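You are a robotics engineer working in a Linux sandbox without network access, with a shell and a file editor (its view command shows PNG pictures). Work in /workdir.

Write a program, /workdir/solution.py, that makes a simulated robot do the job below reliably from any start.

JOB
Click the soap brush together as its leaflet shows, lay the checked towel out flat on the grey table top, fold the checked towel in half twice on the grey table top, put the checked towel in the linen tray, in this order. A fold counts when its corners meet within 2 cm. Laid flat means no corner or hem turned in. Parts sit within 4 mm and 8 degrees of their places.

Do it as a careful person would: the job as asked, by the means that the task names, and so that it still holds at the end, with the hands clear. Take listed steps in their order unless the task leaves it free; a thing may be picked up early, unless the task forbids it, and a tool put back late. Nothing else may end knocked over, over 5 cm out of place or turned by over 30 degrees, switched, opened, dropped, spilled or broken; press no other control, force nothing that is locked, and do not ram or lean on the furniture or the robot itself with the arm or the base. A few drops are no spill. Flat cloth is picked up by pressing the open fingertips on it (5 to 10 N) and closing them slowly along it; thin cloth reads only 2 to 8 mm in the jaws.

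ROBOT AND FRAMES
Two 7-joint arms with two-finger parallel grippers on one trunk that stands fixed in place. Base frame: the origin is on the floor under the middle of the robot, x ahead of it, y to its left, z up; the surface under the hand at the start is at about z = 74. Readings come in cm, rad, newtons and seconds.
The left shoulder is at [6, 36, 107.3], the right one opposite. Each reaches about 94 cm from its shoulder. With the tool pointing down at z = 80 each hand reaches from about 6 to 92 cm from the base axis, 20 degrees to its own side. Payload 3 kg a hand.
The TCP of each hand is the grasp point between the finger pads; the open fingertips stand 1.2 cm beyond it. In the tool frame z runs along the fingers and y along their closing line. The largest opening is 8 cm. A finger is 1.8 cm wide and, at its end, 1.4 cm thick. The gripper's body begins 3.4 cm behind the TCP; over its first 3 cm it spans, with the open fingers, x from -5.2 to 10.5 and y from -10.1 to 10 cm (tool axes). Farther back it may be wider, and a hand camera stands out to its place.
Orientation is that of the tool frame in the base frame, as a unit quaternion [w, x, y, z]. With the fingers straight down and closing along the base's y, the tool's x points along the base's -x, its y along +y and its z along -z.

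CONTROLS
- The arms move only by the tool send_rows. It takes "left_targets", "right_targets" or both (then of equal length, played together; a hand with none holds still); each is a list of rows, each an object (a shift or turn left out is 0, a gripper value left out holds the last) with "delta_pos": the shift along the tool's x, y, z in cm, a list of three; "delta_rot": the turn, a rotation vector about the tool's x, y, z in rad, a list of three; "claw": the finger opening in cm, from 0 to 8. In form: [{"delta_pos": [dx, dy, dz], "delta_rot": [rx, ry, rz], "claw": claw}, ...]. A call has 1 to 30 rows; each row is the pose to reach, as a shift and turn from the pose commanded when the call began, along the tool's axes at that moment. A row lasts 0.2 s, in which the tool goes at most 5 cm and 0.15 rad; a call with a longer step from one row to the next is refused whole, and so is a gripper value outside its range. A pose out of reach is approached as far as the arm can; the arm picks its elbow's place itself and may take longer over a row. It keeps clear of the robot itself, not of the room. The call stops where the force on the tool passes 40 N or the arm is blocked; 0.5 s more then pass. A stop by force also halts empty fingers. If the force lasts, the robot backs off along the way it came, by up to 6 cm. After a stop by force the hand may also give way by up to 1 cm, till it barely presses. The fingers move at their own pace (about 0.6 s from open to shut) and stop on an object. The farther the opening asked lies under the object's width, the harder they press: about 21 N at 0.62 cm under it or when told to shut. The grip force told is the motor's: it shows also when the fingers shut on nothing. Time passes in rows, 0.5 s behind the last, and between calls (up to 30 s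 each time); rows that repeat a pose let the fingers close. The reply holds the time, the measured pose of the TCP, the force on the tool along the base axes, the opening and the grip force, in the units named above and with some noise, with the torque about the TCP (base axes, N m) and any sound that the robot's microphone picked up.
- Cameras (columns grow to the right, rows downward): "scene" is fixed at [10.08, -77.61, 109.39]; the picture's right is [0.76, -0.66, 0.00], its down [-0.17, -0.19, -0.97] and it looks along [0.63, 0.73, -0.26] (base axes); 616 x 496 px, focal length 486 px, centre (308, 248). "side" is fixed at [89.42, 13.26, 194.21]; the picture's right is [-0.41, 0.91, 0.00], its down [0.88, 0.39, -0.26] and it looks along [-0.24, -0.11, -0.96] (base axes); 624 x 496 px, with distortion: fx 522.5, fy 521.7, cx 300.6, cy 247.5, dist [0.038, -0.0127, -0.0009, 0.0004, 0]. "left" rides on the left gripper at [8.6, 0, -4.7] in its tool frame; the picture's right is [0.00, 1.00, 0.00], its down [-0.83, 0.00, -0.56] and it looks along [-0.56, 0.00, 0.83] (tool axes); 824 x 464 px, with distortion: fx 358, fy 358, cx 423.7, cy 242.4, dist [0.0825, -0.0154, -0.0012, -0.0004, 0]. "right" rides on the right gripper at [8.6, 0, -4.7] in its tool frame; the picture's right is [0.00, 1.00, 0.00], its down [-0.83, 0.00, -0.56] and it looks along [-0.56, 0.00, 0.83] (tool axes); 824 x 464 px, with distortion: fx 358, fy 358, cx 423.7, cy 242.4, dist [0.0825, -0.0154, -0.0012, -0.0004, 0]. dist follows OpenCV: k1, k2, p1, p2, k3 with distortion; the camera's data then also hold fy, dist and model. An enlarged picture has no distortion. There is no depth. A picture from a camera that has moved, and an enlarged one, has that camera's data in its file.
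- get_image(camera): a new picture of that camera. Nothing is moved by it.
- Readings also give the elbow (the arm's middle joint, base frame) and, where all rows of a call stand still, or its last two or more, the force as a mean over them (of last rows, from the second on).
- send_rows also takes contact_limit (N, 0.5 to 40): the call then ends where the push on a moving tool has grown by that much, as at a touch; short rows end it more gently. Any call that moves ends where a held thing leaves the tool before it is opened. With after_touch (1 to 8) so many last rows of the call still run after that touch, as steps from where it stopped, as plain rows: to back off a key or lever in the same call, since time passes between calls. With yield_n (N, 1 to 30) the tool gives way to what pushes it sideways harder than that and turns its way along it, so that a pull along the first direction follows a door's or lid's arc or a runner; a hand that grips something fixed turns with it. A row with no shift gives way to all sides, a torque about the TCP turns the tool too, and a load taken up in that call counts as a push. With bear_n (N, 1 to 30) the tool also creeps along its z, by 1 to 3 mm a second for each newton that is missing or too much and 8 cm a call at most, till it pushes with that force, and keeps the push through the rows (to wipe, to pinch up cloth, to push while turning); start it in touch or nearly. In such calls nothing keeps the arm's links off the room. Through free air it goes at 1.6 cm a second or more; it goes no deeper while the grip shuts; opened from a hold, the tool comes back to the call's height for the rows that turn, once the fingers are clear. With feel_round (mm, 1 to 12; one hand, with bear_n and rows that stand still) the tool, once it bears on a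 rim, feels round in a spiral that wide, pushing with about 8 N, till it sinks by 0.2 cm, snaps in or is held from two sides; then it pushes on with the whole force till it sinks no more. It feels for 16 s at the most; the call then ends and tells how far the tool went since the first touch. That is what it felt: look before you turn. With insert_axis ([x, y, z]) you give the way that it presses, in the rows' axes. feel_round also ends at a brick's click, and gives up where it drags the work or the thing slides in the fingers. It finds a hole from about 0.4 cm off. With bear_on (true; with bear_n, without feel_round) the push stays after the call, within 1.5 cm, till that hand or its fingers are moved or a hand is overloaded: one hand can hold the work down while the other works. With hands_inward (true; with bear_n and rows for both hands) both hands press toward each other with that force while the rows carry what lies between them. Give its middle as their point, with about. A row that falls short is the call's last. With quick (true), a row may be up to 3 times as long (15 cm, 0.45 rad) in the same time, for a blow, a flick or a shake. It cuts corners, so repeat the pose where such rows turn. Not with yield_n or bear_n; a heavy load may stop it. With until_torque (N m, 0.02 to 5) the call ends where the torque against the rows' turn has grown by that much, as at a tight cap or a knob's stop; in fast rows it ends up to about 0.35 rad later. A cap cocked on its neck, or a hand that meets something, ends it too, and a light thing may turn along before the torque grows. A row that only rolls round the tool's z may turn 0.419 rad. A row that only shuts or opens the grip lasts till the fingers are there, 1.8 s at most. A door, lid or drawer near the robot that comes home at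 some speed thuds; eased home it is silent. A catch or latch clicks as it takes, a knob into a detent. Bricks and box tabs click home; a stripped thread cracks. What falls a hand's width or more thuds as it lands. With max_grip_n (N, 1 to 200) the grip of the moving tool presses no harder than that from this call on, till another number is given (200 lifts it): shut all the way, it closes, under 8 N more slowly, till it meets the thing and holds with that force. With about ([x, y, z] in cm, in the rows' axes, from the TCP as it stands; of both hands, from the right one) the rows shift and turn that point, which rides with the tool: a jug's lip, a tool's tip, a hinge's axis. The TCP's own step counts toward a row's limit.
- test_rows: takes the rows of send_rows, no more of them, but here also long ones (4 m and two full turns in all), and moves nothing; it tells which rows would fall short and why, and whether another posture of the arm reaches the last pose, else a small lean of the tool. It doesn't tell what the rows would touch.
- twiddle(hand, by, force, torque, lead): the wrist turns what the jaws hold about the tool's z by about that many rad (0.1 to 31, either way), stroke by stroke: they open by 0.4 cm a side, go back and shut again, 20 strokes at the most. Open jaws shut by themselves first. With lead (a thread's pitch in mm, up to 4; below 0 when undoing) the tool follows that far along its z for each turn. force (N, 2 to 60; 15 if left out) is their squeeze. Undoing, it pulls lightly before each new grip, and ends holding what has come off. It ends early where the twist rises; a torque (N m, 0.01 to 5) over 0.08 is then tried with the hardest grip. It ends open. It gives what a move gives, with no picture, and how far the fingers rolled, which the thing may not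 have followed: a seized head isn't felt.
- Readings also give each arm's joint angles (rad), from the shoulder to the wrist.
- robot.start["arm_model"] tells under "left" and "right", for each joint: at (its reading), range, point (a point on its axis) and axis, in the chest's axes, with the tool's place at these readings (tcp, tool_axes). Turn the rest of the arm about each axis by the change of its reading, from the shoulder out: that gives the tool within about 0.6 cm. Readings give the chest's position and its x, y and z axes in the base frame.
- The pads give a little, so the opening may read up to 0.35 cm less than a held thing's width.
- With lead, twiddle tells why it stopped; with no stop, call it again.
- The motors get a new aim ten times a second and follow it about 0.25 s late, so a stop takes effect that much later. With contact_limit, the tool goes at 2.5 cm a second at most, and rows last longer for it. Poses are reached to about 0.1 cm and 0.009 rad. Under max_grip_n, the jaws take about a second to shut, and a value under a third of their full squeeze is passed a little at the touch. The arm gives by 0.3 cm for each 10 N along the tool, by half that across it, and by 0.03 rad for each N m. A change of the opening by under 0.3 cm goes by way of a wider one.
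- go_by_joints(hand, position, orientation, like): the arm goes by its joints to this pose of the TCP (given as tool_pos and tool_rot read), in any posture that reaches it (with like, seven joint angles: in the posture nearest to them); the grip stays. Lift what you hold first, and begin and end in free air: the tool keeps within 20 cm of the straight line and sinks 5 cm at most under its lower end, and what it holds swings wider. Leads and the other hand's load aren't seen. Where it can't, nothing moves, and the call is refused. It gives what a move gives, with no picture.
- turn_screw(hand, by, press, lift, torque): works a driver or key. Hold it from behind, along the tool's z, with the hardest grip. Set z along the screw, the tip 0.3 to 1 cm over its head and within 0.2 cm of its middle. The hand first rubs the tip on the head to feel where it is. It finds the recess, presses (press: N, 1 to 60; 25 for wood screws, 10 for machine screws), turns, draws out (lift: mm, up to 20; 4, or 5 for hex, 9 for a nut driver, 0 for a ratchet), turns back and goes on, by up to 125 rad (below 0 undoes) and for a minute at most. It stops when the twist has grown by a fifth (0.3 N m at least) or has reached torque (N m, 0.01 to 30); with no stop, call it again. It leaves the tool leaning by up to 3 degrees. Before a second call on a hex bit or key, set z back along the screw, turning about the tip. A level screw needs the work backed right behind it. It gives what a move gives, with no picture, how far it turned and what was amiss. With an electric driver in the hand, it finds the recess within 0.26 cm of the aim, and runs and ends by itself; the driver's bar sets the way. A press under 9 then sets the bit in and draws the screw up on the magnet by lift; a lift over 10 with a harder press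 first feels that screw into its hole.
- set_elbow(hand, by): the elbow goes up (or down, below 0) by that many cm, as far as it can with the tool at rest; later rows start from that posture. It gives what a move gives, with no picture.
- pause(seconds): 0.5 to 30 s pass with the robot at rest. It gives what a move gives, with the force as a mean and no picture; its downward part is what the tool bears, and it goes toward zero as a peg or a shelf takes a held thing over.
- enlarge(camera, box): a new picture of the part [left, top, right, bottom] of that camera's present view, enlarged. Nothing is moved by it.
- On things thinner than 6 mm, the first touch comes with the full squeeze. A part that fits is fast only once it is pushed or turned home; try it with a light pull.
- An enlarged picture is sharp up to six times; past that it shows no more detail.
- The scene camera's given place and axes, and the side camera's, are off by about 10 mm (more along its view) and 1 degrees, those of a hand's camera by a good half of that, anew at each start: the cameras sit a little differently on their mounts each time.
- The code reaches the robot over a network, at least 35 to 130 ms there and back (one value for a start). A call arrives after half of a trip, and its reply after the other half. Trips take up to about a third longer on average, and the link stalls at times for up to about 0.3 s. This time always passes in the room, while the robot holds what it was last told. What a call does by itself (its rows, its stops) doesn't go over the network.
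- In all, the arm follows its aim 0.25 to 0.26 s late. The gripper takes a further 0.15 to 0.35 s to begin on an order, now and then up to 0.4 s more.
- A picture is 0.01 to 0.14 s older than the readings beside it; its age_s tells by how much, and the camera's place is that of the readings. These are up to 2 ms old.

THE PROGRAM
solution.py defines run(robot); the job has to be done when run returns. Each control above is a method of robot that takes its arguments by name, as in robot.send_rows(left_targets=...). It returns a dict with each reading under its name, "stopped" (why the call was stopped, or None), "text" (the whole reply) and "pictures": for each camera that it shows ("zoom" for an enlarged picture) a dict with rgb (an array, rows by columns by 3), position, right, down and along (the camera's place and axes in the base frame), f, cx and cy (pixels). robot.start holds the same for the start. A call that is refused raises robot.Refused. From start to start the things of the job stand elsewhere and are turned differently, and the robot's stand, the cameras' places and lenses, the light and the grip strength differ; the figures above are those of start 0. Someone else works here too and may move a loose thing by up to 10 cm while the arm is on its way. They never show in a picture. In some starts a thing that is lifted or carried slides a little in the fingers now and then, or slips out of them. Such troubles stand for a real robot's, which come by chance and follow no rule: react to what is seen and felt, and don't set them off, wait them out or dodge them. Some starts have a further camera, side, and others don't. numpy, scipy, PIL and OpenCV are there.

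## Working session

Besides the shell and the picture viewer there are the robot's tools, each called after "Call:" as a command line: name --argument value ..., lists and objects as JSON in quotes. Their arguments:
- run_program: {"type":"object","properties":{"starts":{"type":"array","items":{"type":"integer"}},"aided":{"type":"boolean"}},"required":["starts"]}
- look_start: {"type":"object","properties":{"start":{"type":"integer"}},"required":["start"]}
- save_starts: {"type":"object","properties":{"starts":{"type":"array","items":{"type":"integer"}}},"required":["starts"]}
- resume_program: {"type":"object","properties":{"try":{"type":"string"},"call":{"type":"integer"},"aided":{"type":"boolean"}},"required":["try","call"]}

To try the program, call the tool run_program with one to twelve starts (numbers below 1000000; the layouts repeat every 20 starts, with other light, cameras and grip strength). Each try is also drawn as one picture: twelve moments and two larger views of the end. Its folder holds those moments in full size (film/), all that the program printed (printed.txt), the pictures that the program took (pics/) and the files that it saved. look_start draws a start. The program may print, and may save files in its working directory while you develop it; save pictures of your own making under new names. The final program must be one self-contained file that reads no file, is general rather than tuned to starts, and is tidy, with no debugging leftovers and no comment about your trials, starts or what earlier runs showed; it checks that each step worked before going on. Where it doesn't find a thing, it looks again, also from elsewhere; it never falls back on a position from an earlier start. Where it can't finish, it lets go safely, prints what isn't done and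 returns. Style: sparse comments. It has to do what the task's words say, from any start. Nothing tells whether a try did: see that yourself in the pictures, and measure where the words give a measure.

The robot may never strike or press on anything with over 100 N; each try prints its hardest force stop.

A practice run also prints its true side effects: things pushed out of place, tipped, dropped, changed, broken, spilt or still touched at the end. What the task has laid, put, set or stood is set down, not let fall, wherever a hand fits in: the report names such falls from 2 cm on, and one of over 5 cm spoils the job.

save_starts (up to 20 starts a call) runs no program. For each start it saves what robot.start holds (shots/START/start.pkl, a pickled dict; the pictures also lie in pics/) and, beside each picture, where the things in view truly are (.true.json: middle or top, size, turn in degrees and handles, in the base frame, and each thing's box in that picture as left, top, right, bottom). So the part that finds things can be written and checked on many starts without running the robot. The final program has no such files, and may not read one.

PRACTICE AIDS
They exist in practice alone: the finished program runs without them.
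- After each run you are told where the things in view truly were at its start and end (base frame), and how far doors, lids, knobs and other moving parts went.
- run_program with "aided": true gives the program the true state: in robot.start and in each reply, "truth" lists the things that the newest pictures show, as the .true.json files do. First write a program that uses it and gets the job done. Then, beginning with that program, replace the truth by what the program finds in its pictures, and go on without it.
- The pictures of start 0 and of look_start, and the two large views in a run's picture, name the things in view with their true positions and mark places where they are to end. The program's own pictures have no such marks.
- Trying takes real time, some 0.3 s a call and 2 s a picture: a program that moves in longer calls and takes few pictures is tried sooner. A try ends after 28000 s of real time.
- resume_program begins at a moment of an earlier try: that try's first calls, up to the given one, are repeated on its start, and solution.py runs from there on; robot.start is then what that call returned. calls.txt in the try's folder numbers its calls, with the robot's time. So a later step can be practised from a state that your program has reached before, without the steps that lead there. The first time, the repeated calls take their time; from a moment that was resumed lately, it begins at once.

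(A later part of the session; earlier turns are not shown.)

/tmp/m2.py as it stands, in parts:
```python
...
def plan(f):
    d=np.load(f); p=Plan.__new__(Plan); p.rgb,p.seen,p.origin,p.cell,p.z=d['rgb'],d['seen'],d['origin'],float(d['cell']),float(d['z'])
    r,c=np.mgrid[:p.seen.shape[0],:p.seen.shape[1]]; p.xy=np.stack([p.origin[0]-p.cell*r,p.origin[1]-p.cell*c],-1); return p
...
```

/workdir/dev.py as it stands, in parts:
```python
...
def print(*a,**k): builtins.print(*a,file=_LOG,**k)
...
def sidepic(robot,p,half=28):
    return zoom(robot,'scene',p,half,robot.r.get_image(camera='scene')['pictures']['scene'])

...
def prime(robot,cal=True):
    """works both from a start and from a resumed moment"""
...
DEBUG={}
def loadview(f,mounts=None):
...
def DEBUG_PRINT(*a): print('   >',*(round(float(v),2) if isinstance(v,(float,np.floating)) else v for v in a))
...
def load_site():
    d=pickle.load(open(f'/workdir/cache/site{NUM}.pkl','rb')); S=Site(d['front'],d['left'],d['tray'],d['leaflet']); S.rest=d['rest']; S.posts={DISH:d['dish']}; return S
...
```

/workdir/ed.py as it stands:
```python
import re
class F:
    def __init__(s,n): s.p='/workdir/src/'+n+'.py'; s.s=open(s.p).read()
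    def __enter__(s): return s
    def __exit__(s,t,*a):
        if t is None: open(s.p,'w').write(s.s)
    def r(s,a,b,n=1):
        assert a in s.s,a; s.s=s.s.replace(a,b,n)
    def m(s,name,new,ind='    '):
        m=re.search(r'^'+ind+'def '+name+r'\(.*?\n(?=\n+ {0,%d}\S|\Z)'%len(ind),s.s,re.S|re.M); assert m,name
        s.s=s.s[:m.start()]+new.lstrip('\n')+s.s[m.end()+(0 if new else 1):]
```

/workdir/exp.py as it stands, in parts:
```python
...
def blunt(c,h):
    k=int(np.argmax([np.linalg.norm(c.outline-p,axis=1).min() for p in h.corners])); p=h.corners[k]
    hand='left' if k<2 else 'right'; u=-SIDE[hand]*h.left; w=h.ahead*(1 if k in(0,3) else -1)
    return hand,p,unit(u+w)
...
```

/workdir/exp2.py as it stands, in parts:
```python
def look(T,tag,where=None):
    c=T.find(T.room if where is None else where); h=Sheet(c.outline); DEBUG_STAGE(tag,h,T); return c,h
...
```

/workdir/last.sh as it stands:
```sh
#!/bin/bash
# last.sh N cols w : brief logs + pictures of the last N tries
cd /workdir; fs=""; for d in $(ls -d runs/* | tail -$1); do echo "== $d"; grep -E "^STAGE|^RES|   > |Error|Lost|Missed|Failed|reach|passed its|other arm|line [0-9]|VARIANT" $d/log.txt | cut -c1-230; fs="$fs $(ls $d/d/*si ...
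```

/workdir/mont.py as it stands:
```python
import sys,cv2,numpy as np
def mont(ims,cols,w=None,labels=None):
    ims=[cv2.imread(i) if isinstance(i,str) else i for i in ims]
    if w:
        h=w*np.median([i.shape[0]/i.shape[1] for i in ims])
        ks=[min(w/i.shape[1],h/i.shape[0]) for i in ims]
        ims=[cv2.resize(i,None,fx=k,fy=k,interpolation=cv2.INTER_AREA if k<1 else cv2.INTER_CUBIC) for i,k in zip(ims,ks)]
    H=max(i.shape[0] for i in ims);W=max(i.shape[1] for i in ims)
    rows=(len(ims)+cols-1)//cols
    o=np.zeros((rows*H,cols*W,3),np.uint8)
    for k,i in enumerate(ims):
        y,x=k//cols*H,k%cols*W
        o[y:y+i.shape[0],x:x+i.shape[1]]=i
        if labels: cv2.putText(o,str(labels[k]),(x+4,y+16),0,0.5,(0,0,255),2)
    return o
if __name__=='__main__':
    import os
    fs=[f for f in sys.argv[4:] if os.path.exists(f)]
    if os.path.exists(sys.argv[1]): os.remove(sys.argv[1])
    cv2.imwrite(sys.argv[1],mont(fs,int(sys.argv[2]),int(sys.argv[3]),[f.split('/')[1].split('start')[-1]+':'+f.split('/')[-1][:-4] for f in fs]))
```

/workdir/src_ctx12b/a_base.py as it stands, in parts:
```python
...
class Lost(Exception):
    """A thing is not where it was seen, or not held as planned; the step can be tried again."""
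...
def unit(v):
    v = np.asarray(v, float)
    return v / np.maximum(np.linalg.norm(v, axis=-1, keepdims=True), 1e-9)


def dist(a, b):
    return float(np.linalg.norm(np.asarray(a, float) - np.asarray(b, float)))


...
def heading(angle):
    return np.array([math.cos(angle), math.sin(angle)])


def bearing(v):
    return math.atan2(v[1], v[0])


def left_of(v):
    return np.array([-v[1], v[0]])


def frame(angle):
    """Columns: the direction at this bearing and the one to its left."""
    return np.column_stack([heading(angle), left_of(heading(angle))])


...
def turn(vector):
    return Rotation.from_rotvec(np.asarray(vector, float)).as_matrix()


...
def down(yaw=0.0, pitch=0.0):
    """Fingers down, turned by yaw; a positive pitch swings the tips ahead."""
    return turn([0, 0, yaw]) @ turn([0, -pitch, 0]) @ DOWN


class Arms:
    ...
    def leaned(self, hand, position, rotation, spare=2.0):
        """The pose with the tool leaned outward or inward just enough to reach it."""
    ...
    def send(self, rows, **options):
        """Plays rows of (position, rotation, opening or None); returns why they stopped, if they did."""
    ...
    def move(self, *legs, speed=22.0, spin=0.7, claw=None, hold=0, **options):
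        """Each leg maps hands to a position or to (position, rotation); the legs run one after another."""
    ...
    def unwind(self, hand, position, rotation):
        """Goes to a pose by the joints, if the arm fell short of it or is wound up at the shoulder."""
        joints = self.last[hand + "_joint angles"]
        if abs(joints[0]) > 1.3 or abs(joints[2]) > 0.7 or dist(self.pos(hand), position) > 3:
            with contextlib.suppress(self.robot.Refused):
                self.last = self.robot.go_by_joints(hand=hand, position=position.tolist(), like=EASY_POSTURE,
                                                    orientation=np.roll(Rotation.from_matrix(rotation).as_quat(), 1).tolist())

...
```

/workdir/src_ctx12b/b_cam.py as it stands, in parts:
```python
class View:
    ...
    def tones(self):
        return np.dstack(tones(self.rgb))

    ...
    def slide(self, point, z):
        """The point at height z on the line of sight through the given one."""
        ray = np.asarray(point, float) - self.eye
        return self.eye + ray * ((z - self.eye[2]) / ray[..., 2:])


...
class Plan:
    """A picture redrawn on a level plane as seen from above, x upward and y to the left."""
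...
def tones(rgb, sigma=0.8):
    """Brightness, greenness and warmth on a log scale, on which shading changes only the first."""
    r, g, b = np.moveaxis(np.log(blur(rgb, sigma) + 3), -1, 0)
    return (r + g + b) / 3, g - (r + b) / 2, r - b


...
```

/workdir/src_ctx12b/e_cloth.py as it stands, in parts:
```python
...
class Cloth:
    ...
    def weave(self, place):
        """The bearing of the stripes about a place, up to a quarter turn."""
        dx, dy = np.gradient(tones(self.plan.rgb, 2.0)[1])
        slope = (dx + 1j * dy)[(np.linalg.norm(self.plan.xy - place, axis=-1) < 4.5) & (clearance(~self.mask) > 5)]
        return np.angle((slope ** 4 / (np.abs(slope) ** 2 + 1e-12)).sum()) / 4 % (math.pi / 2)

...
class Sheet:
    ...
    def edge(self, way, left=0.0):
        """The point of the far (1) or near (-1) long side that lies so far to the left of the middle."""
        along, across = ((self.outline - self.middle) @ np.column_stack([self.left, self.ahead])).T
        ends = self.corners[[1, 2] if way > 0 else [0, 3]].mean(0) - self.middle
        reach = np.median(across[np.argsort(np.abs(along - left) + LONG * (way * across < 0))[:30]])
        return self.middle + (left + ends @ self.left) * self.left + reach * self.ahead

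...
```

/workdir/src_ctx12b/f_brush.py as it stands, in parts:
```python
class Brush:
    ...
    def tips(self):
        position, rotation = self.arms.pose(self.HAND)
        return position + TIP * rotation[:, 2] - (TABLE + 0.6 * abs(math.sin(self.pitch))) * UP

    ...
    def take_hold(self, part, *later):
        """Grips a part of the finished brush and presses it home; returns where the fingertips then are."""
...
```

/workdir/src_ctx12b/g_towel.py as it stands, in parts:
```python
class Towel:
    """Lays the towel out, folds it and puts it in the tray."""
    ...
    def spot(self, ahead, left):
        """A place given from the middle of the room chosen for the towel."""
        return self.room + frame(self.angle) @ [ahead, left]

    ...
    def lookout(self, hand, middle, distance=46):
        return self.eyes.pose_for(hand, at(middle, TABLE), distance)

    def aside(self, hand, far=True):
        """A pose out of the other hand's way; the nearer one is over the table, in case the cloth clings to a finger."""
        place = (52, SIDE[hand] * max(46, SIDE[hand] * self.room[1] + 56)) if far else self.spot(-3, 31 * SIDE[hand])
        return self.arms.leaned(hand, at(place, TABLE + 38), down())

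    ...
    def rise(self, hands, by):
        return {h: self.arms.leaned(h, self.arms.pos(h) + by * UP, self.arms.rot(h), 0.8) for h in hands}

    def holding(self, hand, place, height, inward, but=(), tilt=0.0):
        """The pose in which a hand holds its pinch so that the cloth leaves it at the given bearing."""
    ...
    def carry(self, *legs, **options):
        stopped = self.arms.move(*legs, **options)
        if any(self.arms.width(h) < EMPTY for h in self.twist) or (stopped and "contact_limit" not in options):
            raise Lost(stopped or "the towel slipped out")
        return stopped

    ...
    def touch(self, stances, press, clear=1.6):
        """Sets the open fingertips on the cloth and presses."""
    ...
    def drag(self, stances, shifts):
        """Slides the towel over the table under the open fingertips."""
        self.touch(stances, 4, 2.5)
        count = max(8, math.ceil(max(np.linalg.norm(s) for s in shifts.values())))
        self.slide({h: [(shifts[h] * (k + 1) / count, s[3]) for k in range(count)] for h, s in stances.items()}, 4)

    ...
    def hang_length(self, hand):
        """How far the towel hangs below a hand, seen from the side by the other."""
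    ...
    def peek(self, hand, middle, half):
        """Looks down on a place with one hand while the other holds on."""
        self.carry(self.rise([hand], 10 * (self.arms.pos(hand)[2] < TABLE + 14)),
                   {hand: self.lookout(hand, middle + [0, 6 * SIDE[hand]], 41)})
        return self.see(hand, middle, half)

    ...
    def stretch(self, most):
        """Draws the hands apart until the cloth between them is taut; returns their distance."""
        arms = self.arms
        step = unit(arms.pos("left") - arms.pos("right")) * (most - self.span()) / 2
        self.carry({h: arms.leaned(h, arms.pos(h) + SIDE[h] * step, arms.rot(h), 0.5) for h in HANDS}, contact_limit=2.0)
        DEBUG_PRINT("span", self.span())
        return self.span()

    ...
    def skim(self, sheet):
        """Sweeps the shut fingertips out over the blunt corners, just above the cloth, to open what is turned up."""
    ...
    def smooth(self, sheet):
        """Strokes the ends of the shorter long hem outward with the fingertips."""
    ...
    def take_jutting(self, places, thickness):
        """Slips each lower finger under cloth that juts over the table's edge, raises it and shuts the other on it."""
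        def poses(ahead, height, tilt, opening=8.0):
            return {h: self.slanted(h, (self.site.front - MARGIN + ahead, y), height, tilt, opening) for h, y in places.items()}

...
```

```bash
cd /workdir && cat > e1.py <<'E'
from ed import F
with F('e_cloth') as f:
    f.r('''JUT, TILT = 1.8, 0.66
# The lower fingertip's way under jutting cloth: its place from the table's edge, its height and the hand's tilt.
SCOOP = ((-4.5, 9, 0), (-5.5, 3, 0.1), (-5, -0.5, 0.52), (-3, -2.6, 0.64), (-0.6, -3.0, TILT),
         (-0.7, -0.4, TILT), (-0.2, 0.6, TILT), (0.5, 1.3, TILT))''',
'''JUT, TILT, SQUEEZE = 1.6, 0.66, 16
# The lower fingertip's way under jutting cloth: its place from the table's edge, its height, and the way the hand
# tilts. It tilts sideways first, since the wrist would else come to its stop.
SCOOP = ((-7, 8, 1.2), (-6, 1, 0.5), (-3, -2.6, 0), (-0.6, -3.0, 0), (-0.7, -0.4, 0), (-0.2, 0.6, 0), (0.5, 1.3, 0))''')
    f.m('weave','')
    f.r('''class Cloth:''','''def weave(plan):
    """Positive where the stripes in a plan run less than half a right angle to the left of straight ahead."""
    dx, dy = np.gradient(tones(plan.rgb, 2.0)[1])
    slope = (dx + 1j * dy)[plan.seen]
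    return -np.angle(-(slope ** 4 / (np.abs(slope) ** 2 + 1e-12)).sum()) / 4


class Cloth:''')
with F('c_site') as f:
    f.r("        self.rest = None\n","        self.brink = front - MARGIN\n        self.rest = None\n")
with F('g_towel') as f:
    f.s=f.s.replace('self.site.front - MARGIN','self.site.brink').replace('- self.site.front + MARGIN','- self.site.brink').replace('DEBUG["grip"]','SQUEEZE')
    f.m('corner_stance','')
    f.m('pinch','''
    def pinch(self, stances, clear=1.6):
        """Presses the open fingertips on the cloth and shuts them along it."""
        self.touch(stances, 6, clear)
        self.slide({h: [((0, 0), opening) for opening in (s[3], 0, 0)] for h, s in stances.items()}, 6)
        self.take_hold({h: s[2] for h, s in stances.items()}, ANY_PLIES)
''')
    f.m('take_jutting','')
    f.m('slanted','')
    f.r('''    def release(self''','''    def take_jutting(self, hand, left, thickness):
        """Slips the lower finger under cloth that juts over the table's edge, raises it and shuts the other on it."""
        def pose(ahead, height, swerve, opening=8.0):
            rotation = turn(turn(side * swerve * UP) @ [0, -TILT, 0]) @ down(-side * math.pi / 2)
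            return at((self.site.brink + ahead, left), TABLE + height) + rotation @ [0, side * opening / 2, -TIP], rotation

        side = SIDE[hand]
        self.carry(self.rise([hand], 5), *({hand: pose(*point)} for point in SCOOP[:2]), claw={hand: 8})
        self.carry(*({hand: pose(*point)} for point in SCOOP[2:]), speed=6)
        DEBUG["pic"](hand)
        self.arms.send({hand: [(*pose(*SCOOP[-1], w), w) for w in np.linspace(7.5, 0, 13)]}, max_grip_n=SQUEEZE)
        self.arms.grip([hand], 0)
        self.take_hold({hand: 0.0}, thickness)

    def take_flat(self, corners):
        """Slides corners out over the table's edge and takes them between the pads; a pinch would knot their tips."""
        grips = {h: c.place + DEBUG["depth"] * c.inward for h, c in corners.items()}
        self.drag({h: self.stance(h, grips[h] + c.inward + [1.2, 0], 0, 0, 1.0) for h, c in corners.items()},
                  {h: np.array([self.site.brink - 0.2 - grip[0], 0]) for h, grip in grips.items()})
        DEBUG["pic"](*corners)
        for hand, grip in grips.items():
            self.take_jutting(hand, grip[1], ANY_PLIES)

    def release(self''')
    f.m('take_corner','''
    def take_corner(self, hand, place, cost):
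        """Takes the corner of least cost about a place, while the other hand holds on."""
        for _ in range(3):
            corner = min(self.peek(hand, place + [6, 0], (18, 26)).corners(), key=cost, default=None)
            DEBUG_PRINT("corner", corner and (corner.place - place).round(), corner and round(bearing(corner.inward), 1), corner and corner.flaw)
            if corner is None or corner.inward[0] < 0.2:
                break
            with contextlib.suppress(Missed):
                return self.take_flat({hand: corner})
        raise Lost("no corner could be taken")
''')
    f.m('trail','''
    def trail(self, hand, enough):
        """Lets the towel hang, draws its lowest corner out near the table's edge and takes that with the other hand.

        The first hand holds on only if the towel hung long enough.
        """
        side, other = SIDE[hand], OTHER[hand]
        start, inward = np.array([self.site.brink + 1, side * max(side * self.room[1] - 10, -12)]), -side * math.pi / 2
        watch = self.arms.leaned(other, at((max(54, start[0] + 6), start[1] - 36 * side), TABLE + 30), down(1.45 * side, 0.75))
        watch = self.arms.leaned(other, watch[0], down(bearing(start - watch[0][:2]), 0.75))
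        self.carry(self.rise(HANDS, 15), {hand: self.holding(hand, start + [10, 0], 58, inward), other: watch},
                   {hand: self.holding(hand, start, 59, inward)}, claw={other: 8}, hold=3)
        length = self.hang_length(hand)
        DEBUG_PRINT("hang", hand[0], length)
        path = [(0, length), (9, length - 4), (24, length - 16), (37, length - 26), (32, 4)][:4 + (length < enough)]
        self.carry(*({hand: self.holding(hand, start + run * heading(0.6 * side), max(height, 4), inward)}
                     for run, height in path), speed=18)
        if length < enough:
            self.release([hand])
            self.carry(self.rise([hand], 12), {hand: self.aside(hand, False)})
        else:
            self.carry({hand: self.holding(hand, start + 33 * heading(0.7 * side), length - 30, inward)})
        self.take_corner(other, start + [5, 0], lambda c: c.place @ heading(0.6 * side) + 4 * c.flaw)
        self.twist[other] = side * math.pi / 2
''')
    f.m('lift_apart','''
    def lift_apart(self, span, most):
        """Lifts the towel between both hands and draws it taut."""
        self.carry(self.rise([h for h in HANDS if self.arms.pos(h)[2] < TABLE + 14], 8), self.both(-8, span, 30), self.both(-13, span, 38))
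        return self.stretch(most) - 0.8
''')
    f.m('open_diagonal','''
    def open_diagonal(self, span):
        """With opposite corners in hand, draws the other two out on the table and takes the upper flap's long hem."""
        brink = self.site.brink - self.room[0]
        self.carry(*(self.both(brink + run, span, height) for run, height in ((-2, 31), (1, 27), (8, 23), (28, 8))), speed=13)
        turns = [weave(Plan(self.eyes.look(h), self.spot(brink + 18, 0), (3.5, 5), TABLE + 0.6)) for h in HANDS]
        DEBUG_PRINT("weave", *np.degrees(turns).round())
        hand = "left" if sum(turns) > 0 else "right"
        self.carry(self.both(brink + 27, span - 4, 3))
        self.release([hand])
        self.carry({**self.both(brink + 23, span - 8, 6), **self.rise([hand], 12)})
        place = self.spot(brink + 5, 10 * SIDE[hand])
        self.take_corner(hand, place, lambda c: dist(c.place, place) + 6 * c.flaw)
''')
    f.m('lay','''
    def lay(self):
        """Lifts the towel by a long hem, lets it hang before the table and draws it on over the edge."""
        self.twist = dict.fromkeys(HANDS, 0.0)
        span, brink = self.lift_apart(np.clip(self.span() - 2, 26, 39), LONG + 1), self.site.front - self.room[0]
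        if span > LONG - 0.5:
            raise Lost("these are not neighbouring corners")
        DEBUG["pic"](*HANDS)
        path = (brink - 6, 38, 0), (brink - 6, 22, 0), (-10, 12, 0), (4, 5, 0.3), (10, 3.5, 0.55), (13.6, 1.2, 0.55)
        self.carry(*(self.both(ahead, span, height, tilt=tilt) for ahead, height, tilt in path), speed=16)
        self.release(HANDS, 3.0)
''')
    f.m('both','''
    def both(self, ahead, span, height, veer=0.0, tilt=0.0):
        """Poses for both hands abreast."""
        return {h: self.holding(h, self.spot(*(frame(veer) @ [0, SIDE[h] * span / 2] + [ahead, 0])), height,
                                self.angle + veer - SIDE[h] * math.pi / 2, tilt=tilt) for h in HANDS}
''')
    f.m('unravel','''
    def unravel(self, cloth, folded):
        """From any heap, works its way to two neighbouring corners and lays the towel out."""
        corners = sorted(cloth.corners(), key=lambda c: c.flaw + 0.1 * folded * c.place.sum())
        options = ((h, self.stance(h, c.place + 7 * c.inward, bearing(c.inward), skew, 4.5, -SIDE[h] * math.pi / 2 - bearing(c.inward)))
                   for c in corners[self.misses:] for skew in (-math.pi / 4, math.pi / 4) for h in HANDS)
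        hand, stance = next((o for o in options if o[1]), ("right", self.stance("right", cloth.middle, 0, 0, 6.0)))
        self.arms.go(OTHER[hand], self.aside(OTHER[hand]))
        self.pinch({hand: stance}, clear=5)
        for enough in (math.inf, 52, 51, 50, 48, 0):
            self.trail(hand, enough)
            hand = OTHER[hand]
            if len(self.twist) == 2:
                break
        span = self.lift_apart(44, 57)
        DEBUG["pic"](*HANDS)
        if span > LONG - 2:
            self.open_diagonal(span)
        self.lay()
''')
    f.r("and abs(hem[0]) < 12 and","and hem[1] > 3 * abs(hem[0]) and")
    f.m('turn_over','')
    f.m('spread','''
    def spread(self, cloth, sheet, folded):
        """Takes one step toward a flat towel: the smallest that its shape allows."""
        nearly = sheet.area > 0.89 * LONG * SHORT and sheet.lengths.max() > LONG - 1.8 and sheet.widths.max() > SHORT - 1.8
        if nearly and not self.skims and sheet.ragged < 6 and sheet.blunt.max() > (SHARP if self.strokes else 1.2):
            return self.skim(sheet)
        if nearly and self.strokes < 2 and sheet.ragged < 2.6 and sheet.blunt.max() < (SHARP if self.strokes else 1.2):
            DEBUG_PRINT("smooth")
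            return self.smooth(sheet)
        self.relays, self.strokes, self.skims = self.relays + 1, 0, 0
        if self.relays < 3 and not self.misses and (corners := self.open_hem(cloth)):
            DEBUG_PRINT("turn", *(c.flaw for c in corners))
            self.take_flat(dict(zip(HANDS, corners)))
            return self.lay()
        self.relays = 0
        return self.unravel(cloth, folded)
''')
    f.m('open_hem','''
    def open_hem(self, cloth):
        """The left and right corner of the near hem, if that lies open."""
        for pair in itertools.permutations((c for c in cloth.corners() if c.flaw < 0.7), 2):
            hem = pair[0].place - pair[1].place
            beyond = (cloth.outline - pair[0].place) @ left_of(unit(hem))
            if abs(np.linalg.norm(hem) - LONG) < 1.8 and hem[1] > 3 * abs(hem[0]) and beyond.max() < 2.5:
                return pair
        return None
''')
    f.r('self.take_jutting({"left": brink[1] + DEBUG["off"]()}, TWO_PLIES)','self.take_jutting("left", brink[1] + DEBUG["off"](), TWO_PLIES)')
    f.r("DIAGONAL + 0.08","DIAGONAL + 0.04")
E
python3 e1.py && cat >> dev.py <<'E'
DEBUG.update(depth=2.2,juts=[1.6],offs=[-0.3],pic=lambda *h:None)
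def filming(R,A):
    DEBUG['pic']=lambda *hs: sidepic(R,np.mean([A.pos(h) for h in hs],0)-[0,0,12*(len(hs)-1)],9+24*(len(hs)-1))
E
cat > solution.py <<'E'
exec(open('/workdir/dev.py').read()); exec(open('/workdir/exp2.py').read())
@guarded
def run(robot):
    R,A,E=prime(robot); T=Towel(A,E,load_site()); filming(R,A)
    c,h=look(T,'a'); T.unravel(c,False); look(T,'b')
E
grep -n "MARGIN" src/*.py | cut -c1-120
```

```text
src/c_site.py:4:MARGIN = 1.3
src/c_site.py:23:        self.brink = front - MARGIN
```

Call:
resume_program --try "151_start110" --call 111 --aided true

```text
start 110: the program ran to its end; ended at 255 s after 60 calls; force stops 0; side effects: check towel is still touched; picture: runs/154_start110/film.png
truly, at the start (base frame, cm): brush dish middle [52.5, 22.1, 75.0], turned -77.0 degrees; bristle head middle [60.2, 7.0, 76.1], turned -24.0 degrees; brush seal middle [62.1, 33.2, 74.9], turned -78.0 degrees; soap chamber middle [38.2, 12.2, 76.2], turned 28.0 degrees; push top middle [34.7, 24.3, 74.9], turned 58.0 degrees; checked towel middle [55.9, -7.8, 76.0], its own corners [[52.2, 2.9, 74.1], [59.6, -4.4, 74.2], [62.4, -5.7, 74.1], [44.8, -15.4, 74.5]], 21% lying open; grey table top top [62.8, -9.8, 74.0], turned -90.0 degrees; linen tray top [53.2, -42.0, 74.6], turned -87.0 degrees; ring rest middle [62.1, 33.2, 74.3], turned -78.0 degrees; linen tray middle [53.2, -42.0, 75.4], turned -87.0 degrees; soap brush leaflet middle [79.9, 11.9, 87.3], turned -88.0 degrees
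truly, at the end (base frame, cm): brush dish middle [50.7, 33.3, 75.0], turned -76.0 degrees; bristle head middle [50.7, 33.1, 76.9], turned -58.0 degrees; brush seal middle [50.7, 33.1, 77.9], turned -77.0 degrees; soap chamber middle [50.7, 33.1, 80.4], turned 29.0 degrees; push top middle [50.7, 33.1, 82.9], turned 58.0 degrees; checked towel middle [55.8, -5.5, 74.9], its own corners [[38.4, -12.6, 74.6], [59.8, -28.6, 79.0], [38.8, 1.9, 74.1], [60.1, 21.6, 74.1]], 53% lying open; grey table top top [62.8, -9.8, 74.0], turned -90.0 degrees; linen tray top [53.2, -42.0, 74.6], turned -87.0 degrees; ring rest middle [62.1, 33.2, 74.3], turned -78.0 degrees; linen tray middle [53.2, -42.0, 75.4], turned -87.0 degrees; soap brush leaflet middle [79.9, 11.9, 87.3], turned -88.0 degrees; dish drainer leaflet middle [78.4, 12.2, 54.3], turned -90.0 degrees
truly, parts that move: door lever turns from 0 (shut) to 40 (open) degrees: -0 at the start, -0 to -0 on the way, -0 at the end
```

```bash
cd /workdir && ./last.sh 1 5 320
```

```text
== runs/154_start110
STAGE a @006  open 0.21
   > pinched l 0.22
   > hang l 47.05
   > corner [ 7. -2.] 0.7 1.28
   > pinched r 0.24
   > hang r 53.95
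   > corner [-0. -4.] -0.1 0.19
   > pinched l 0.2
   > span 54.85
   > weave 38.0 14.0
  File "/workdir/src/g_towel.py", line 256, in both
  File "/workdir/src/g_towel.py", line 80, in holding
KeyError: 'left'
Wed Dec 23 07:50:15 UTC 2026
```

View /workdir/v/a.jpg

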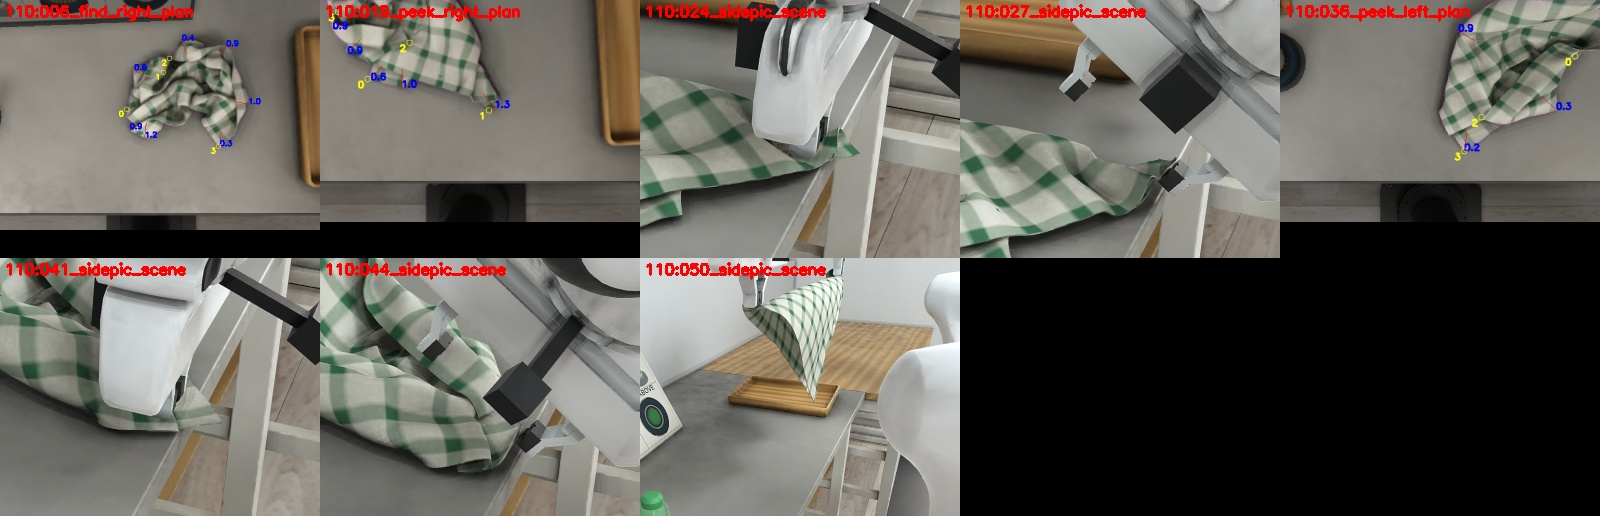

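```bash
cd /workdir && cat > t1.py <<'E'
exec(open('/workdir/dev.py').read())
NUM=110; S=load_site(); fs=sorted(glob.glob('runs/154_start110/d/*.png'))[-2:]; print(fs); out=[]
for f in fs:
    v=loadview(f,pickle.load(open(f'cache/m{NUM}.pkl','rb'))); T=Towel(v.arms,None,S); b=S.brink-T.room[0]
    p=Plan(v,T.spot(b+18,0),(16,24),74.6); im=p.rgb[:,:,::-1].copy(); im[~p.seen]//=2; cv2.rectangle(im,(190,125),(290,195),(0,0,255)); cv2.imwrite(f'v/w{len(out)}.png',im); out.append(f)
print(T.room)
os.system('python3 mont.py v/a.jpg 2 640 '+' '.join(out)+' v/w0.png v/w1.png')
E
python3 t1.py
```

```text
['runs/154_start110/d/052_unravel_left.png', 'runs/154_start110/d/053_unravel_right.png']
[51.05 -3.75]
```

View /workdir/v/a.jpg

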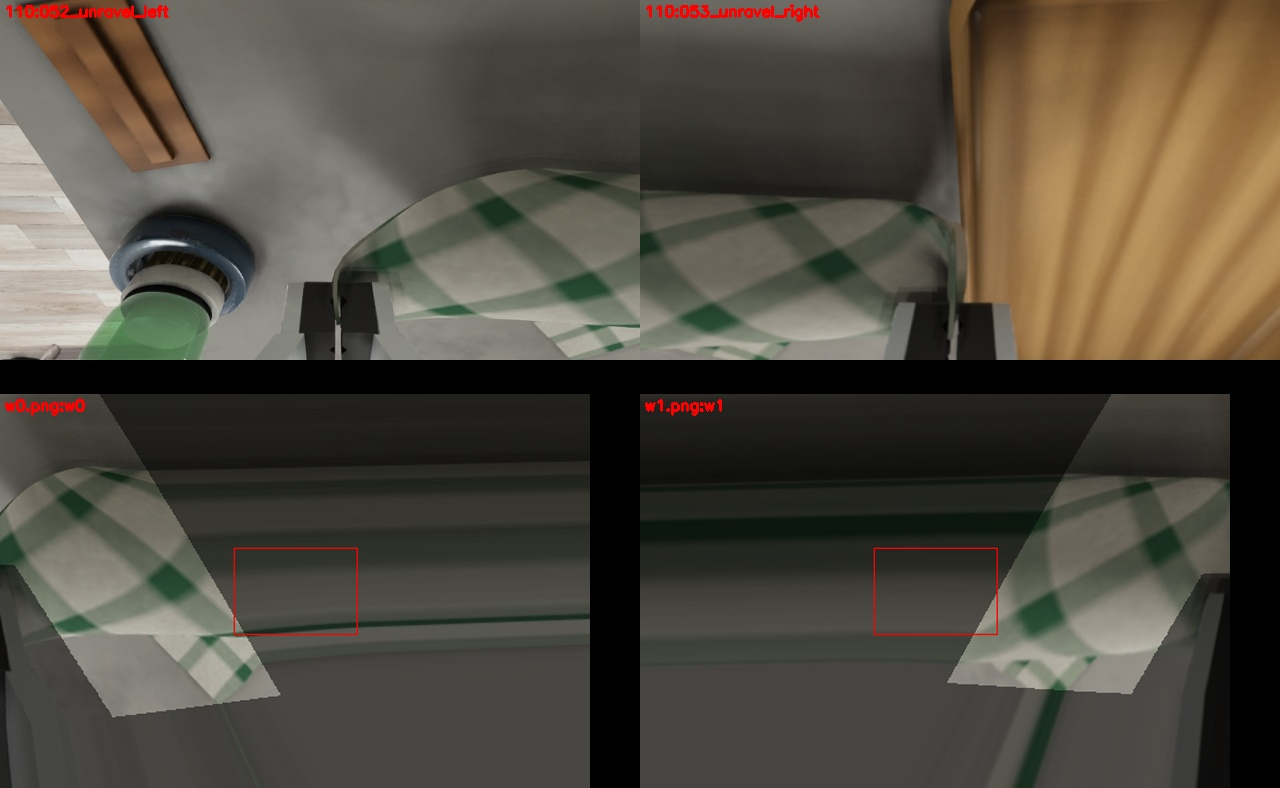

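```bash
cd /workdir && cat > t1.py <<'E'
exec(open('/workdir/dev.py').read())
NUM=110; S=load_site(); fs=sorted(glob.glob('runs/154_start110/d/*.png'))[-2:]; out=[]
for f in fs:
    v=loadview(f,pickle.load(open(f'cache/m{NUM}.pkl','rb'))); A=v.arms; h=v.hand
    for dz in (1.2,2.2):
        c=A.pos(h)+6*unit(A.pos(OTHER[h])-A.pos(h)); p=Plan(v,c,(2,4),c[2]-dz,0.04); print(h,dz,np.degrees(weave(p)))
        p=Plan(v,c,(5,7),c[2]-dz,0.04); im=p.rgb[:,:,::-1].copy(); im[~p.seen]//=2; cv2.rectangle(im,(75,75),(275,175),(0,0,255)); out.append(im)
cv2.imwrite('v/a.jpg',np.hstack(out))
E
python3 t1.py
```

```text
left 1.2 9.607285
left 2.2 3.539363
right 1.2 16.839281
right 2.2 16.655952
```

View /workdir/v/a.jpg

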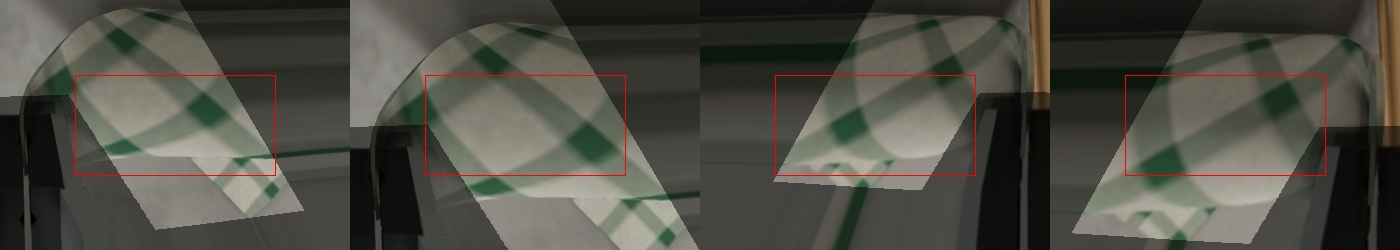

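```bash
cd /workdir && cat > e1.py <<'E'
from ed import F
with F('g_towel') as f:
    f.r("inward + self.twist[hand])","inward + self.twist.get(hand, 0))")
    f.r('''        turns = [weave(Plan(self.eyes.look(h), self.spot(brink + 18, 0), (3.5, 5), TABLE + 0.6)) for h in HANDS]
''','''        beside = {h: self.arms.pos(h) + 5 * unit(self.arms.pos(OTHER[h]) - self.arms.pos(h)) + [0.6, 0, -1.4] for h in HANDS}
        turns = [weave(Plan(self.eyes.look(h), place, (1.6, 3), place[2], 0.04)) for h, place in beside.items()]
''')
    f.r('''        watch = self.arms.leaned(other, at((max(54, start[0] + 6), start[1] - 36 * side), TABLE + 30), down(1.45 * side, 0.75))
        watch = self.arms.leaned(other, watch[0], down(bearing(start - watch[0][:2]), 0.75))
''','''        post = np.array([54, start[1] - 36 * side])
        watch = self.arms.leaned(other, at(post, TABLE + 30), down(bearing(start - post), 0.75))
''')
E
python3 e1.py
```

```text
(no output)
```

Call:
resume_program --try "151_start110" --call 111 --aided true

```text
start 110: the program ran to its end; ended at 277 s after 70 calls; force stops 0; side effects: check towel is still touched; picture: runs/155_start110/film.png
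truly, at the start (base frame, cm): brush dish middle [52.5, 22.1, 75.0], turned -77.0 degrees; bristle head middle [60.2, 7.0, 76.1], turned -24.0 degrees; brush seal middle [62.1, 33.2, 74.9], turned -78.0 degrees; soap chamber middle [38.2, 12.2, 76.2], turned 28.0 degrees; push top middle [34.7, 24.3, 74.9], turned 58.0 degrees; checked towel middle [55.9, -7.8, 76.0], its own corners [[52.2, 2.9, 74.1], [59.6, -4.4, 74.2], [62.4, -5.7, 74.1], [44.8, -15.4, 74.5]], 21% lying open; grey table top top [62.8, -9.8, 74.0], turned -90.0 degrees; linen tray top [53.2, -42.0, 74.6], turned -87.0 degrees; ring rest middle [62.1, 33.2, 74.3], turned -78.0 degrees; linen tray middle [53.2, -42.0, 75.4], turned -87.0 degrees; soap brush leaflet middle [79.9, 11.9, 87.3], turned -88.0 degrees
truly, at the end (base frame, cm): brush dish middle [50.7, 33.3, 75.0], turned -76.0 degrees; bristle head middle [50.7, 33.1, 76.9], turned -58.0 degrees; brush seal middle [50.7, 33.1, 77.9], turned -77.0 degrees; soap chamber middle [50.7, 33.1, 80.4], turned 29.0 degrees; push top middle [50.7, 33.1, 82.9], turned 58.0 degrees; checked towel middle [50.9, -4.3, 74.8], its own corners [[39.9, -13.3, 74.1], [55.3, -27.1, 82.1], [28.5, 3.6, 74.0], [55.4, 23.8, 74.7]], 61% lying open; linen tray top [53.2, -42.0, 74.6], turned -87.0 degrees; linen tray middle [53.2, -42.0, 75.4], turned -87.0 degrees
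```

```bash
cd /workdir && P=6 ./last.sh 1 3 480
```

```text
== runs/155_start110
STAGE a @006  open 0.21
   > pinched l 0.22
   > hang l 46.9
   > corner [ 7. -1.] 0.4 1.12
   > pinched r 0.26
   > hang r 53.5
   > corner [-4. -1.] -0.6 0.26
   > pinched l 0.21
   > span 55.32
   > weave 2.0 12.0
   > corner [ 3. -2.] -0.1 0.07
64 [255|276.6] take_jutting<take_flat l:[28.3,2.7,83.3] w8.03 g0 F[0,0,1] left hand out of reach, approached as far as the arm can: row 14 (row 14: joint 1, 2 at its end (1 is at the s
.py", line 276, in open_diagonal
  File "/workdir/src/g_towel.py", line 216, in take_corner
  File "/workdir/src/g_towel.py", line 169, in take_flat
  File "/workdir/src/g_towel.py", line 155, in take_jutting
  File "/workdir/src/g_towel.py", line 89, in carry
    raise Lost(stopped or "the towel slipped out")
<run_path>.Lost: the hand fell short of its aim
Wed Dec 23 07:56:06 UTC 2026
```

View /workdir/v/a.jpg

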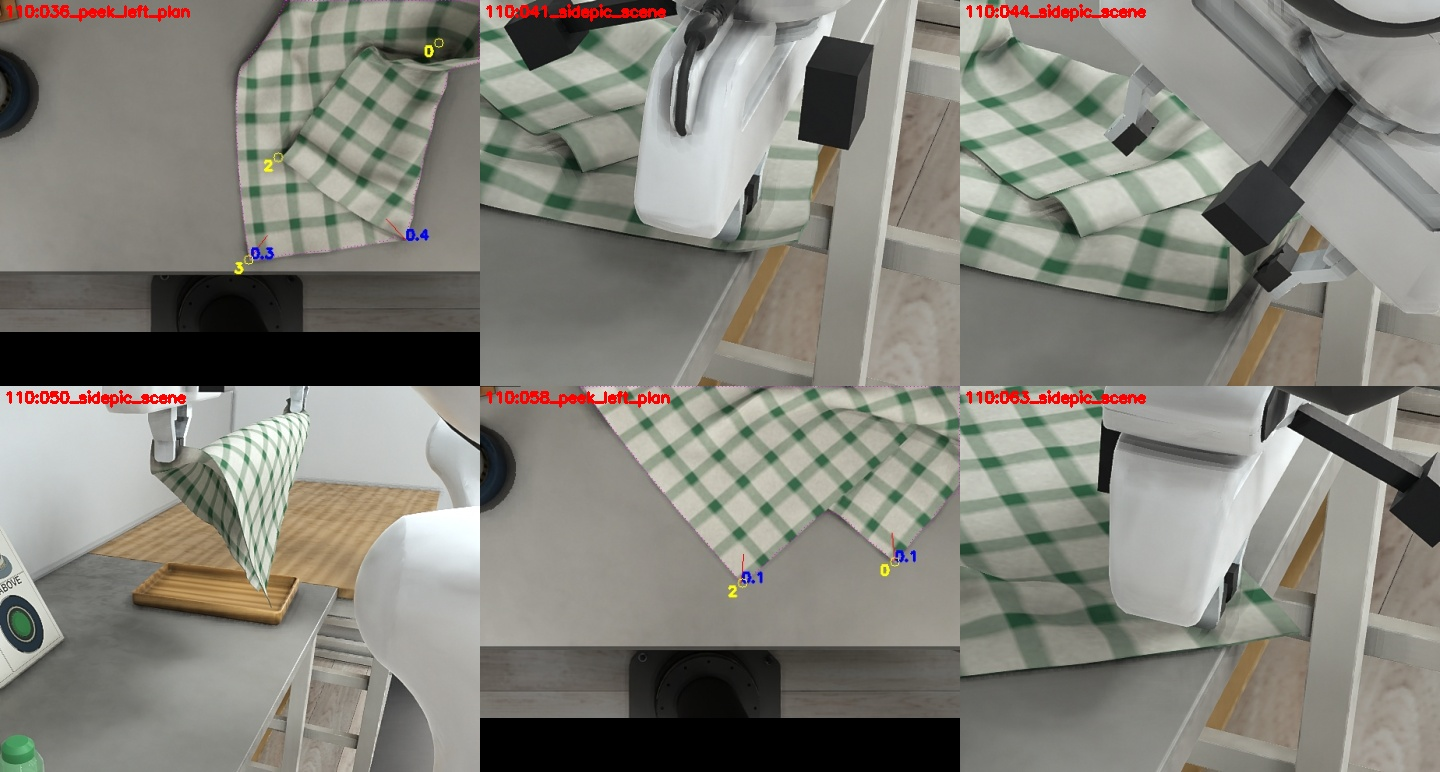

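```bash
cd /workdir && cat > jt.py <<'E'
import json,glob,sys
for f in sorted(glob.glob(f'/workdir/runs/{sys.argv[1]}*/d/*.json'))[slice(*map(int,sys.argv[2:])) if sys.argv[2:] else slice(None)]:
    d=json.load(open(f))['last']; print(f.split('/')[-1][:14],*(str([round(v) for v in d[h+'_tool_pos']])+str([round(v,1) for v in d[h+'_joint angles']]) for h in('left','right')))
E
python3 jt.py 155 | tr -d ',' | sed 's/0\././g'
```

```text
002_prime_left [48 27 112][.3 -.4 -.0 2.4 -.0 1.2 .2] [57 -12 114][.6 .3 -.3 1.5 .2 1.8 .3]
003_prime_righ [48 27 112][.3 -.4 -.0 2.4 -.0 1.2 .2] [57 -12 114][.6 .3 -.3 1.5 .2 1.8 .3]
006_find_right [47 27 112][.3 -.4 -.0 2.4 -.0 1.2 .2] [56 -4 114][.7 .4 -.3 1.3 .3 1.9 .5]
014_trail_righ [32 -12 134][.5 .1 .6 1.3 -.0 1.8 -1.2] [54 -48 104][.2 .3 -.7 1.8 .5 1.8 -2.7]
019_peek_right [47 27 112][.1 -.4 .1 2.4 .0 1.2 .2] [48 -18 107][.7 .0 -.4 2.0 .1 1.5 .3]
024_sidepic_sc [47 27 112][.1 -.4 .1 2.4 .0 1.2 .2] [33 -11 76][.9 .3 -.0 2.8 .4 .0 .4]
027_sidepic_sc [47 27 112][.1 -.4 .1 2.4 .0 1.2 .2] [34 -12 79][1.4 .3 -.6 2.7 -2.1 .4 1.4]
032_trail_left [54 42 104][.1 .2 -.4 1.9 .5 1.7 -2.6] [32 6 135][2.3 -.3 -1.0 1.5 -.2 1.8 -1.9]
036_peek_left. [48 12 107][.5 .1 -.1 2.0 .2 1.5 .4] [57 -15 99][2.2 -.6 -1.7 2.1 -.7 1.1 -2.3]
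041_sidepic_sc [33 3 75][.8 .4 .0 2.6 -.1 .1 -2.1] [57 -15 99][2.2 -.6 -1.7 2.1 -.7 1.1 -2.3]
044_sidepic_sc [34 4 79][1.5 .4 -.6 2.5 -1.8 .4 1.2] [57 -15 99][2.2 -.6 -1.7 2.1 -.7 1.1 -2.3]
050_sidepic_sc [38 24 113][1.4 -1.1 -.8 2.5 -.6 1.6 -2.1] [38 -32 113][1.2 -1.1 -.8 2.5 -.7 1.6 -2.3]
052_unravel_le [58 24 83][2.2 -.9 -2.0 2.2 -1.2 .9 -2.2] [59 -31 84][2.0 -1.0 -1.9 2.2 -1.2 1.0 -2.3]
053_unravel_ri [58 24 83][2.2 -.9 -2.0 2.2 -1.2 .9 -2.2] [59 -31 84][2.0 -1.0 -1.9 2.2 -1.2 1.0 -2.3]
058_peek_left. [47 12 107][2.3 -.1 -1.8 2.0 .1 1.5 .5] [54 -27 81][2.0 -1.0 -1.9 2.3 -1.3 .9 -2.2]
063_sidepic_sc [33 3 75][2.9 -.8 -2.2 2.5 -1.4 .6 1.8] [54 -27 81][2.0 -1.0 -1.9 2.3 -1.3 .9 -2.2]
```

```bash
cd /workdir && cat > e1.py <<'E'
from ed import F
with F('g_towel') as f:
    f.m('peek','''
    def peek(self, hand, middle, half):
        """Looks down on a place with one hand while the other holds on."""
        pose = self.lookout(hand, middle + [0, 6 * SIDE[hand]], 41)
        self.arms.move(self.rise([hand], 10 * (self.arms.pos(hand)[2] < TABLE + 14)), {hand: pose}, claw={hand: 8})
        self.arms.unwind(hand, *pose)
        return self.see(hand, middle, half)
''')
    f.r("+ [1.2, 0], 0, 0, 1.0)","+ [1.3, 0], -0.3 * SIDE[h], 0, 0.6, -SIDE[h])")
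    f.r("self.twist[other] = side * math.pi / 2","self.twist[other] = side * 1.2")
    f.r('''        self.carry(self.rise(HANDS, 15), {hand: self.holding(hand, start + [10, 0], 58, inward), other: watch},
                   {hand: self.holding(hand, start, 59, inward)}, claw={other: 8}, hold=3)
''','''        poses = {hand: self.holding(hand, start + [8, 0], 59, inward), other: watch}
        self.arms.move(self.rise(HANDS, 15), poses, claw={other: 8}, hold=2)
        for h, pose in poses.items():
            self.arms.unwind(h, *pose)
''')
    f.r("down(bearing(start - post), 0.75)","down(bearing(start + [8, 0] - post), 0.75)")
    f.r("path = [(0, length), (9, length - 4), (24, length - 16), (37, length - 26), (32, 4)][:4 + (length < enough)]",
        "path = [(-2, length + 4), (-2, length - 1), (9, length - 4), (24, length - 16), (37, length - 26), (32, 4)][:5 + (length < enough)]")
    f.r("((-2, 31), (1, 27), (8, 23), (28, 8))","((-4, 31), (-2, 26), (6, 22), (26, 8))")
    f.r("brink + 27, span - 4, 3","brink + 27, span - 4, 3")
E
python3 e1.py
```

```text
(no output)
```

Call:
resume_program --try "151_start110" --call 111 --aided true

```text
start 110: the program ran to its end; ended at 319 s after 91 calls; force stops 0; side effects: none; picture: runs/156_start110/film.png
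truly, at the start (base frame, cm): brush dish middle [52.5, 22.1, 75.0], turned -77.0 degrees; bristle head middle [60.2, 7.0, 76.1], turned -24.0 degrees; brush seal middle [62.1, 33.2, 74.9], turned -78.0 degrees; soap chamber middle [38.2, 12.2, 76.2], turned 28.0 degrees; push top middle [34.7, 24.3, 74.9], turned 58.0 degrees; checked towel middle [55.9, -7.8, 76.0], its own corners [[52.2, 2.9, 74.1], [59.6, -4.4, 74.2], [62.4, -5.7, 74.1], [44.8, -15.4, 74.5]], 21% lying open; grey table top top [62.8, -9.8, 74.0], turned -90.0 degrees; linen tray top [53.2, -42.0, 74.6], turned -87.0 degrees; ring rest middle [62.1, 33.2, 74.3], turned -78.0 degrees; linen tray middle [53.2, -42.0, 75.4], turned -87.0 degrees; soap brush leaflet middle [79.9, 11.9, 87.3], turned -88.0 degrees
truly, at the end (base frame, cm): brush dish middle [50.7, 33.3, 75.0], turned -76.0 degrees; bristle head middle [50.7, 33.1, 76.9], turned -58.0 degrees; brush seal middle [50.7, 33.1, 77.9], turned -77.0 degrees; soap chamber middle [50.7, 33.1, 80.4], turned 29.0 degrees; push top middle [50.7, 33.1, 82.9], turned 58.0 degrees; checked towel middle [51.3, -5.1, 74.2], its own corners [[36.1, -20.2, 74.3], [63.8, -26.2, 75.4], [61.5, 18.4, 75.6], [34.6, 17.8, 74.1]], 83% lying open; grey table top top [62.8, -9.8, 74.0], turned -90.0 degrees; linen tray top [53.2, -42.0, 74.6], turned -87.0 degrees; ring rest middle [62.1, 33.2, 74.3], turned -78.0 degrees; soap brush leaflet middle [79.9, 11.9, 87.3], turned -88.0 degrees
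```

```bash
cd /workdir && P=6 ./last.sh 1 3 480
```

```text
== runs/156_start110
STAGE a @006  open 0.21
   > pinched l 0.24
   > hang l 46.6
   > corner [ 6. -1.] 0.6 0.56
   > pinched r 0.28
   > hang r 55.15
   > corner [2. 3.] -1.1 0.25
   > pinched l 0.19
   > span 55.92
   > weave -9.0 34.0
   > corner [ 1. -2.] -0.1 0.11
   > pinched l 0.19
   > span 41.98
STAGE b @083 mid[-1. -1.] L[46.  44.4] W[30.1 30.1] r3.3 b3.4 a0.847 open 0.83
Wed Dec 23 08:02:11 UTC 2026
```

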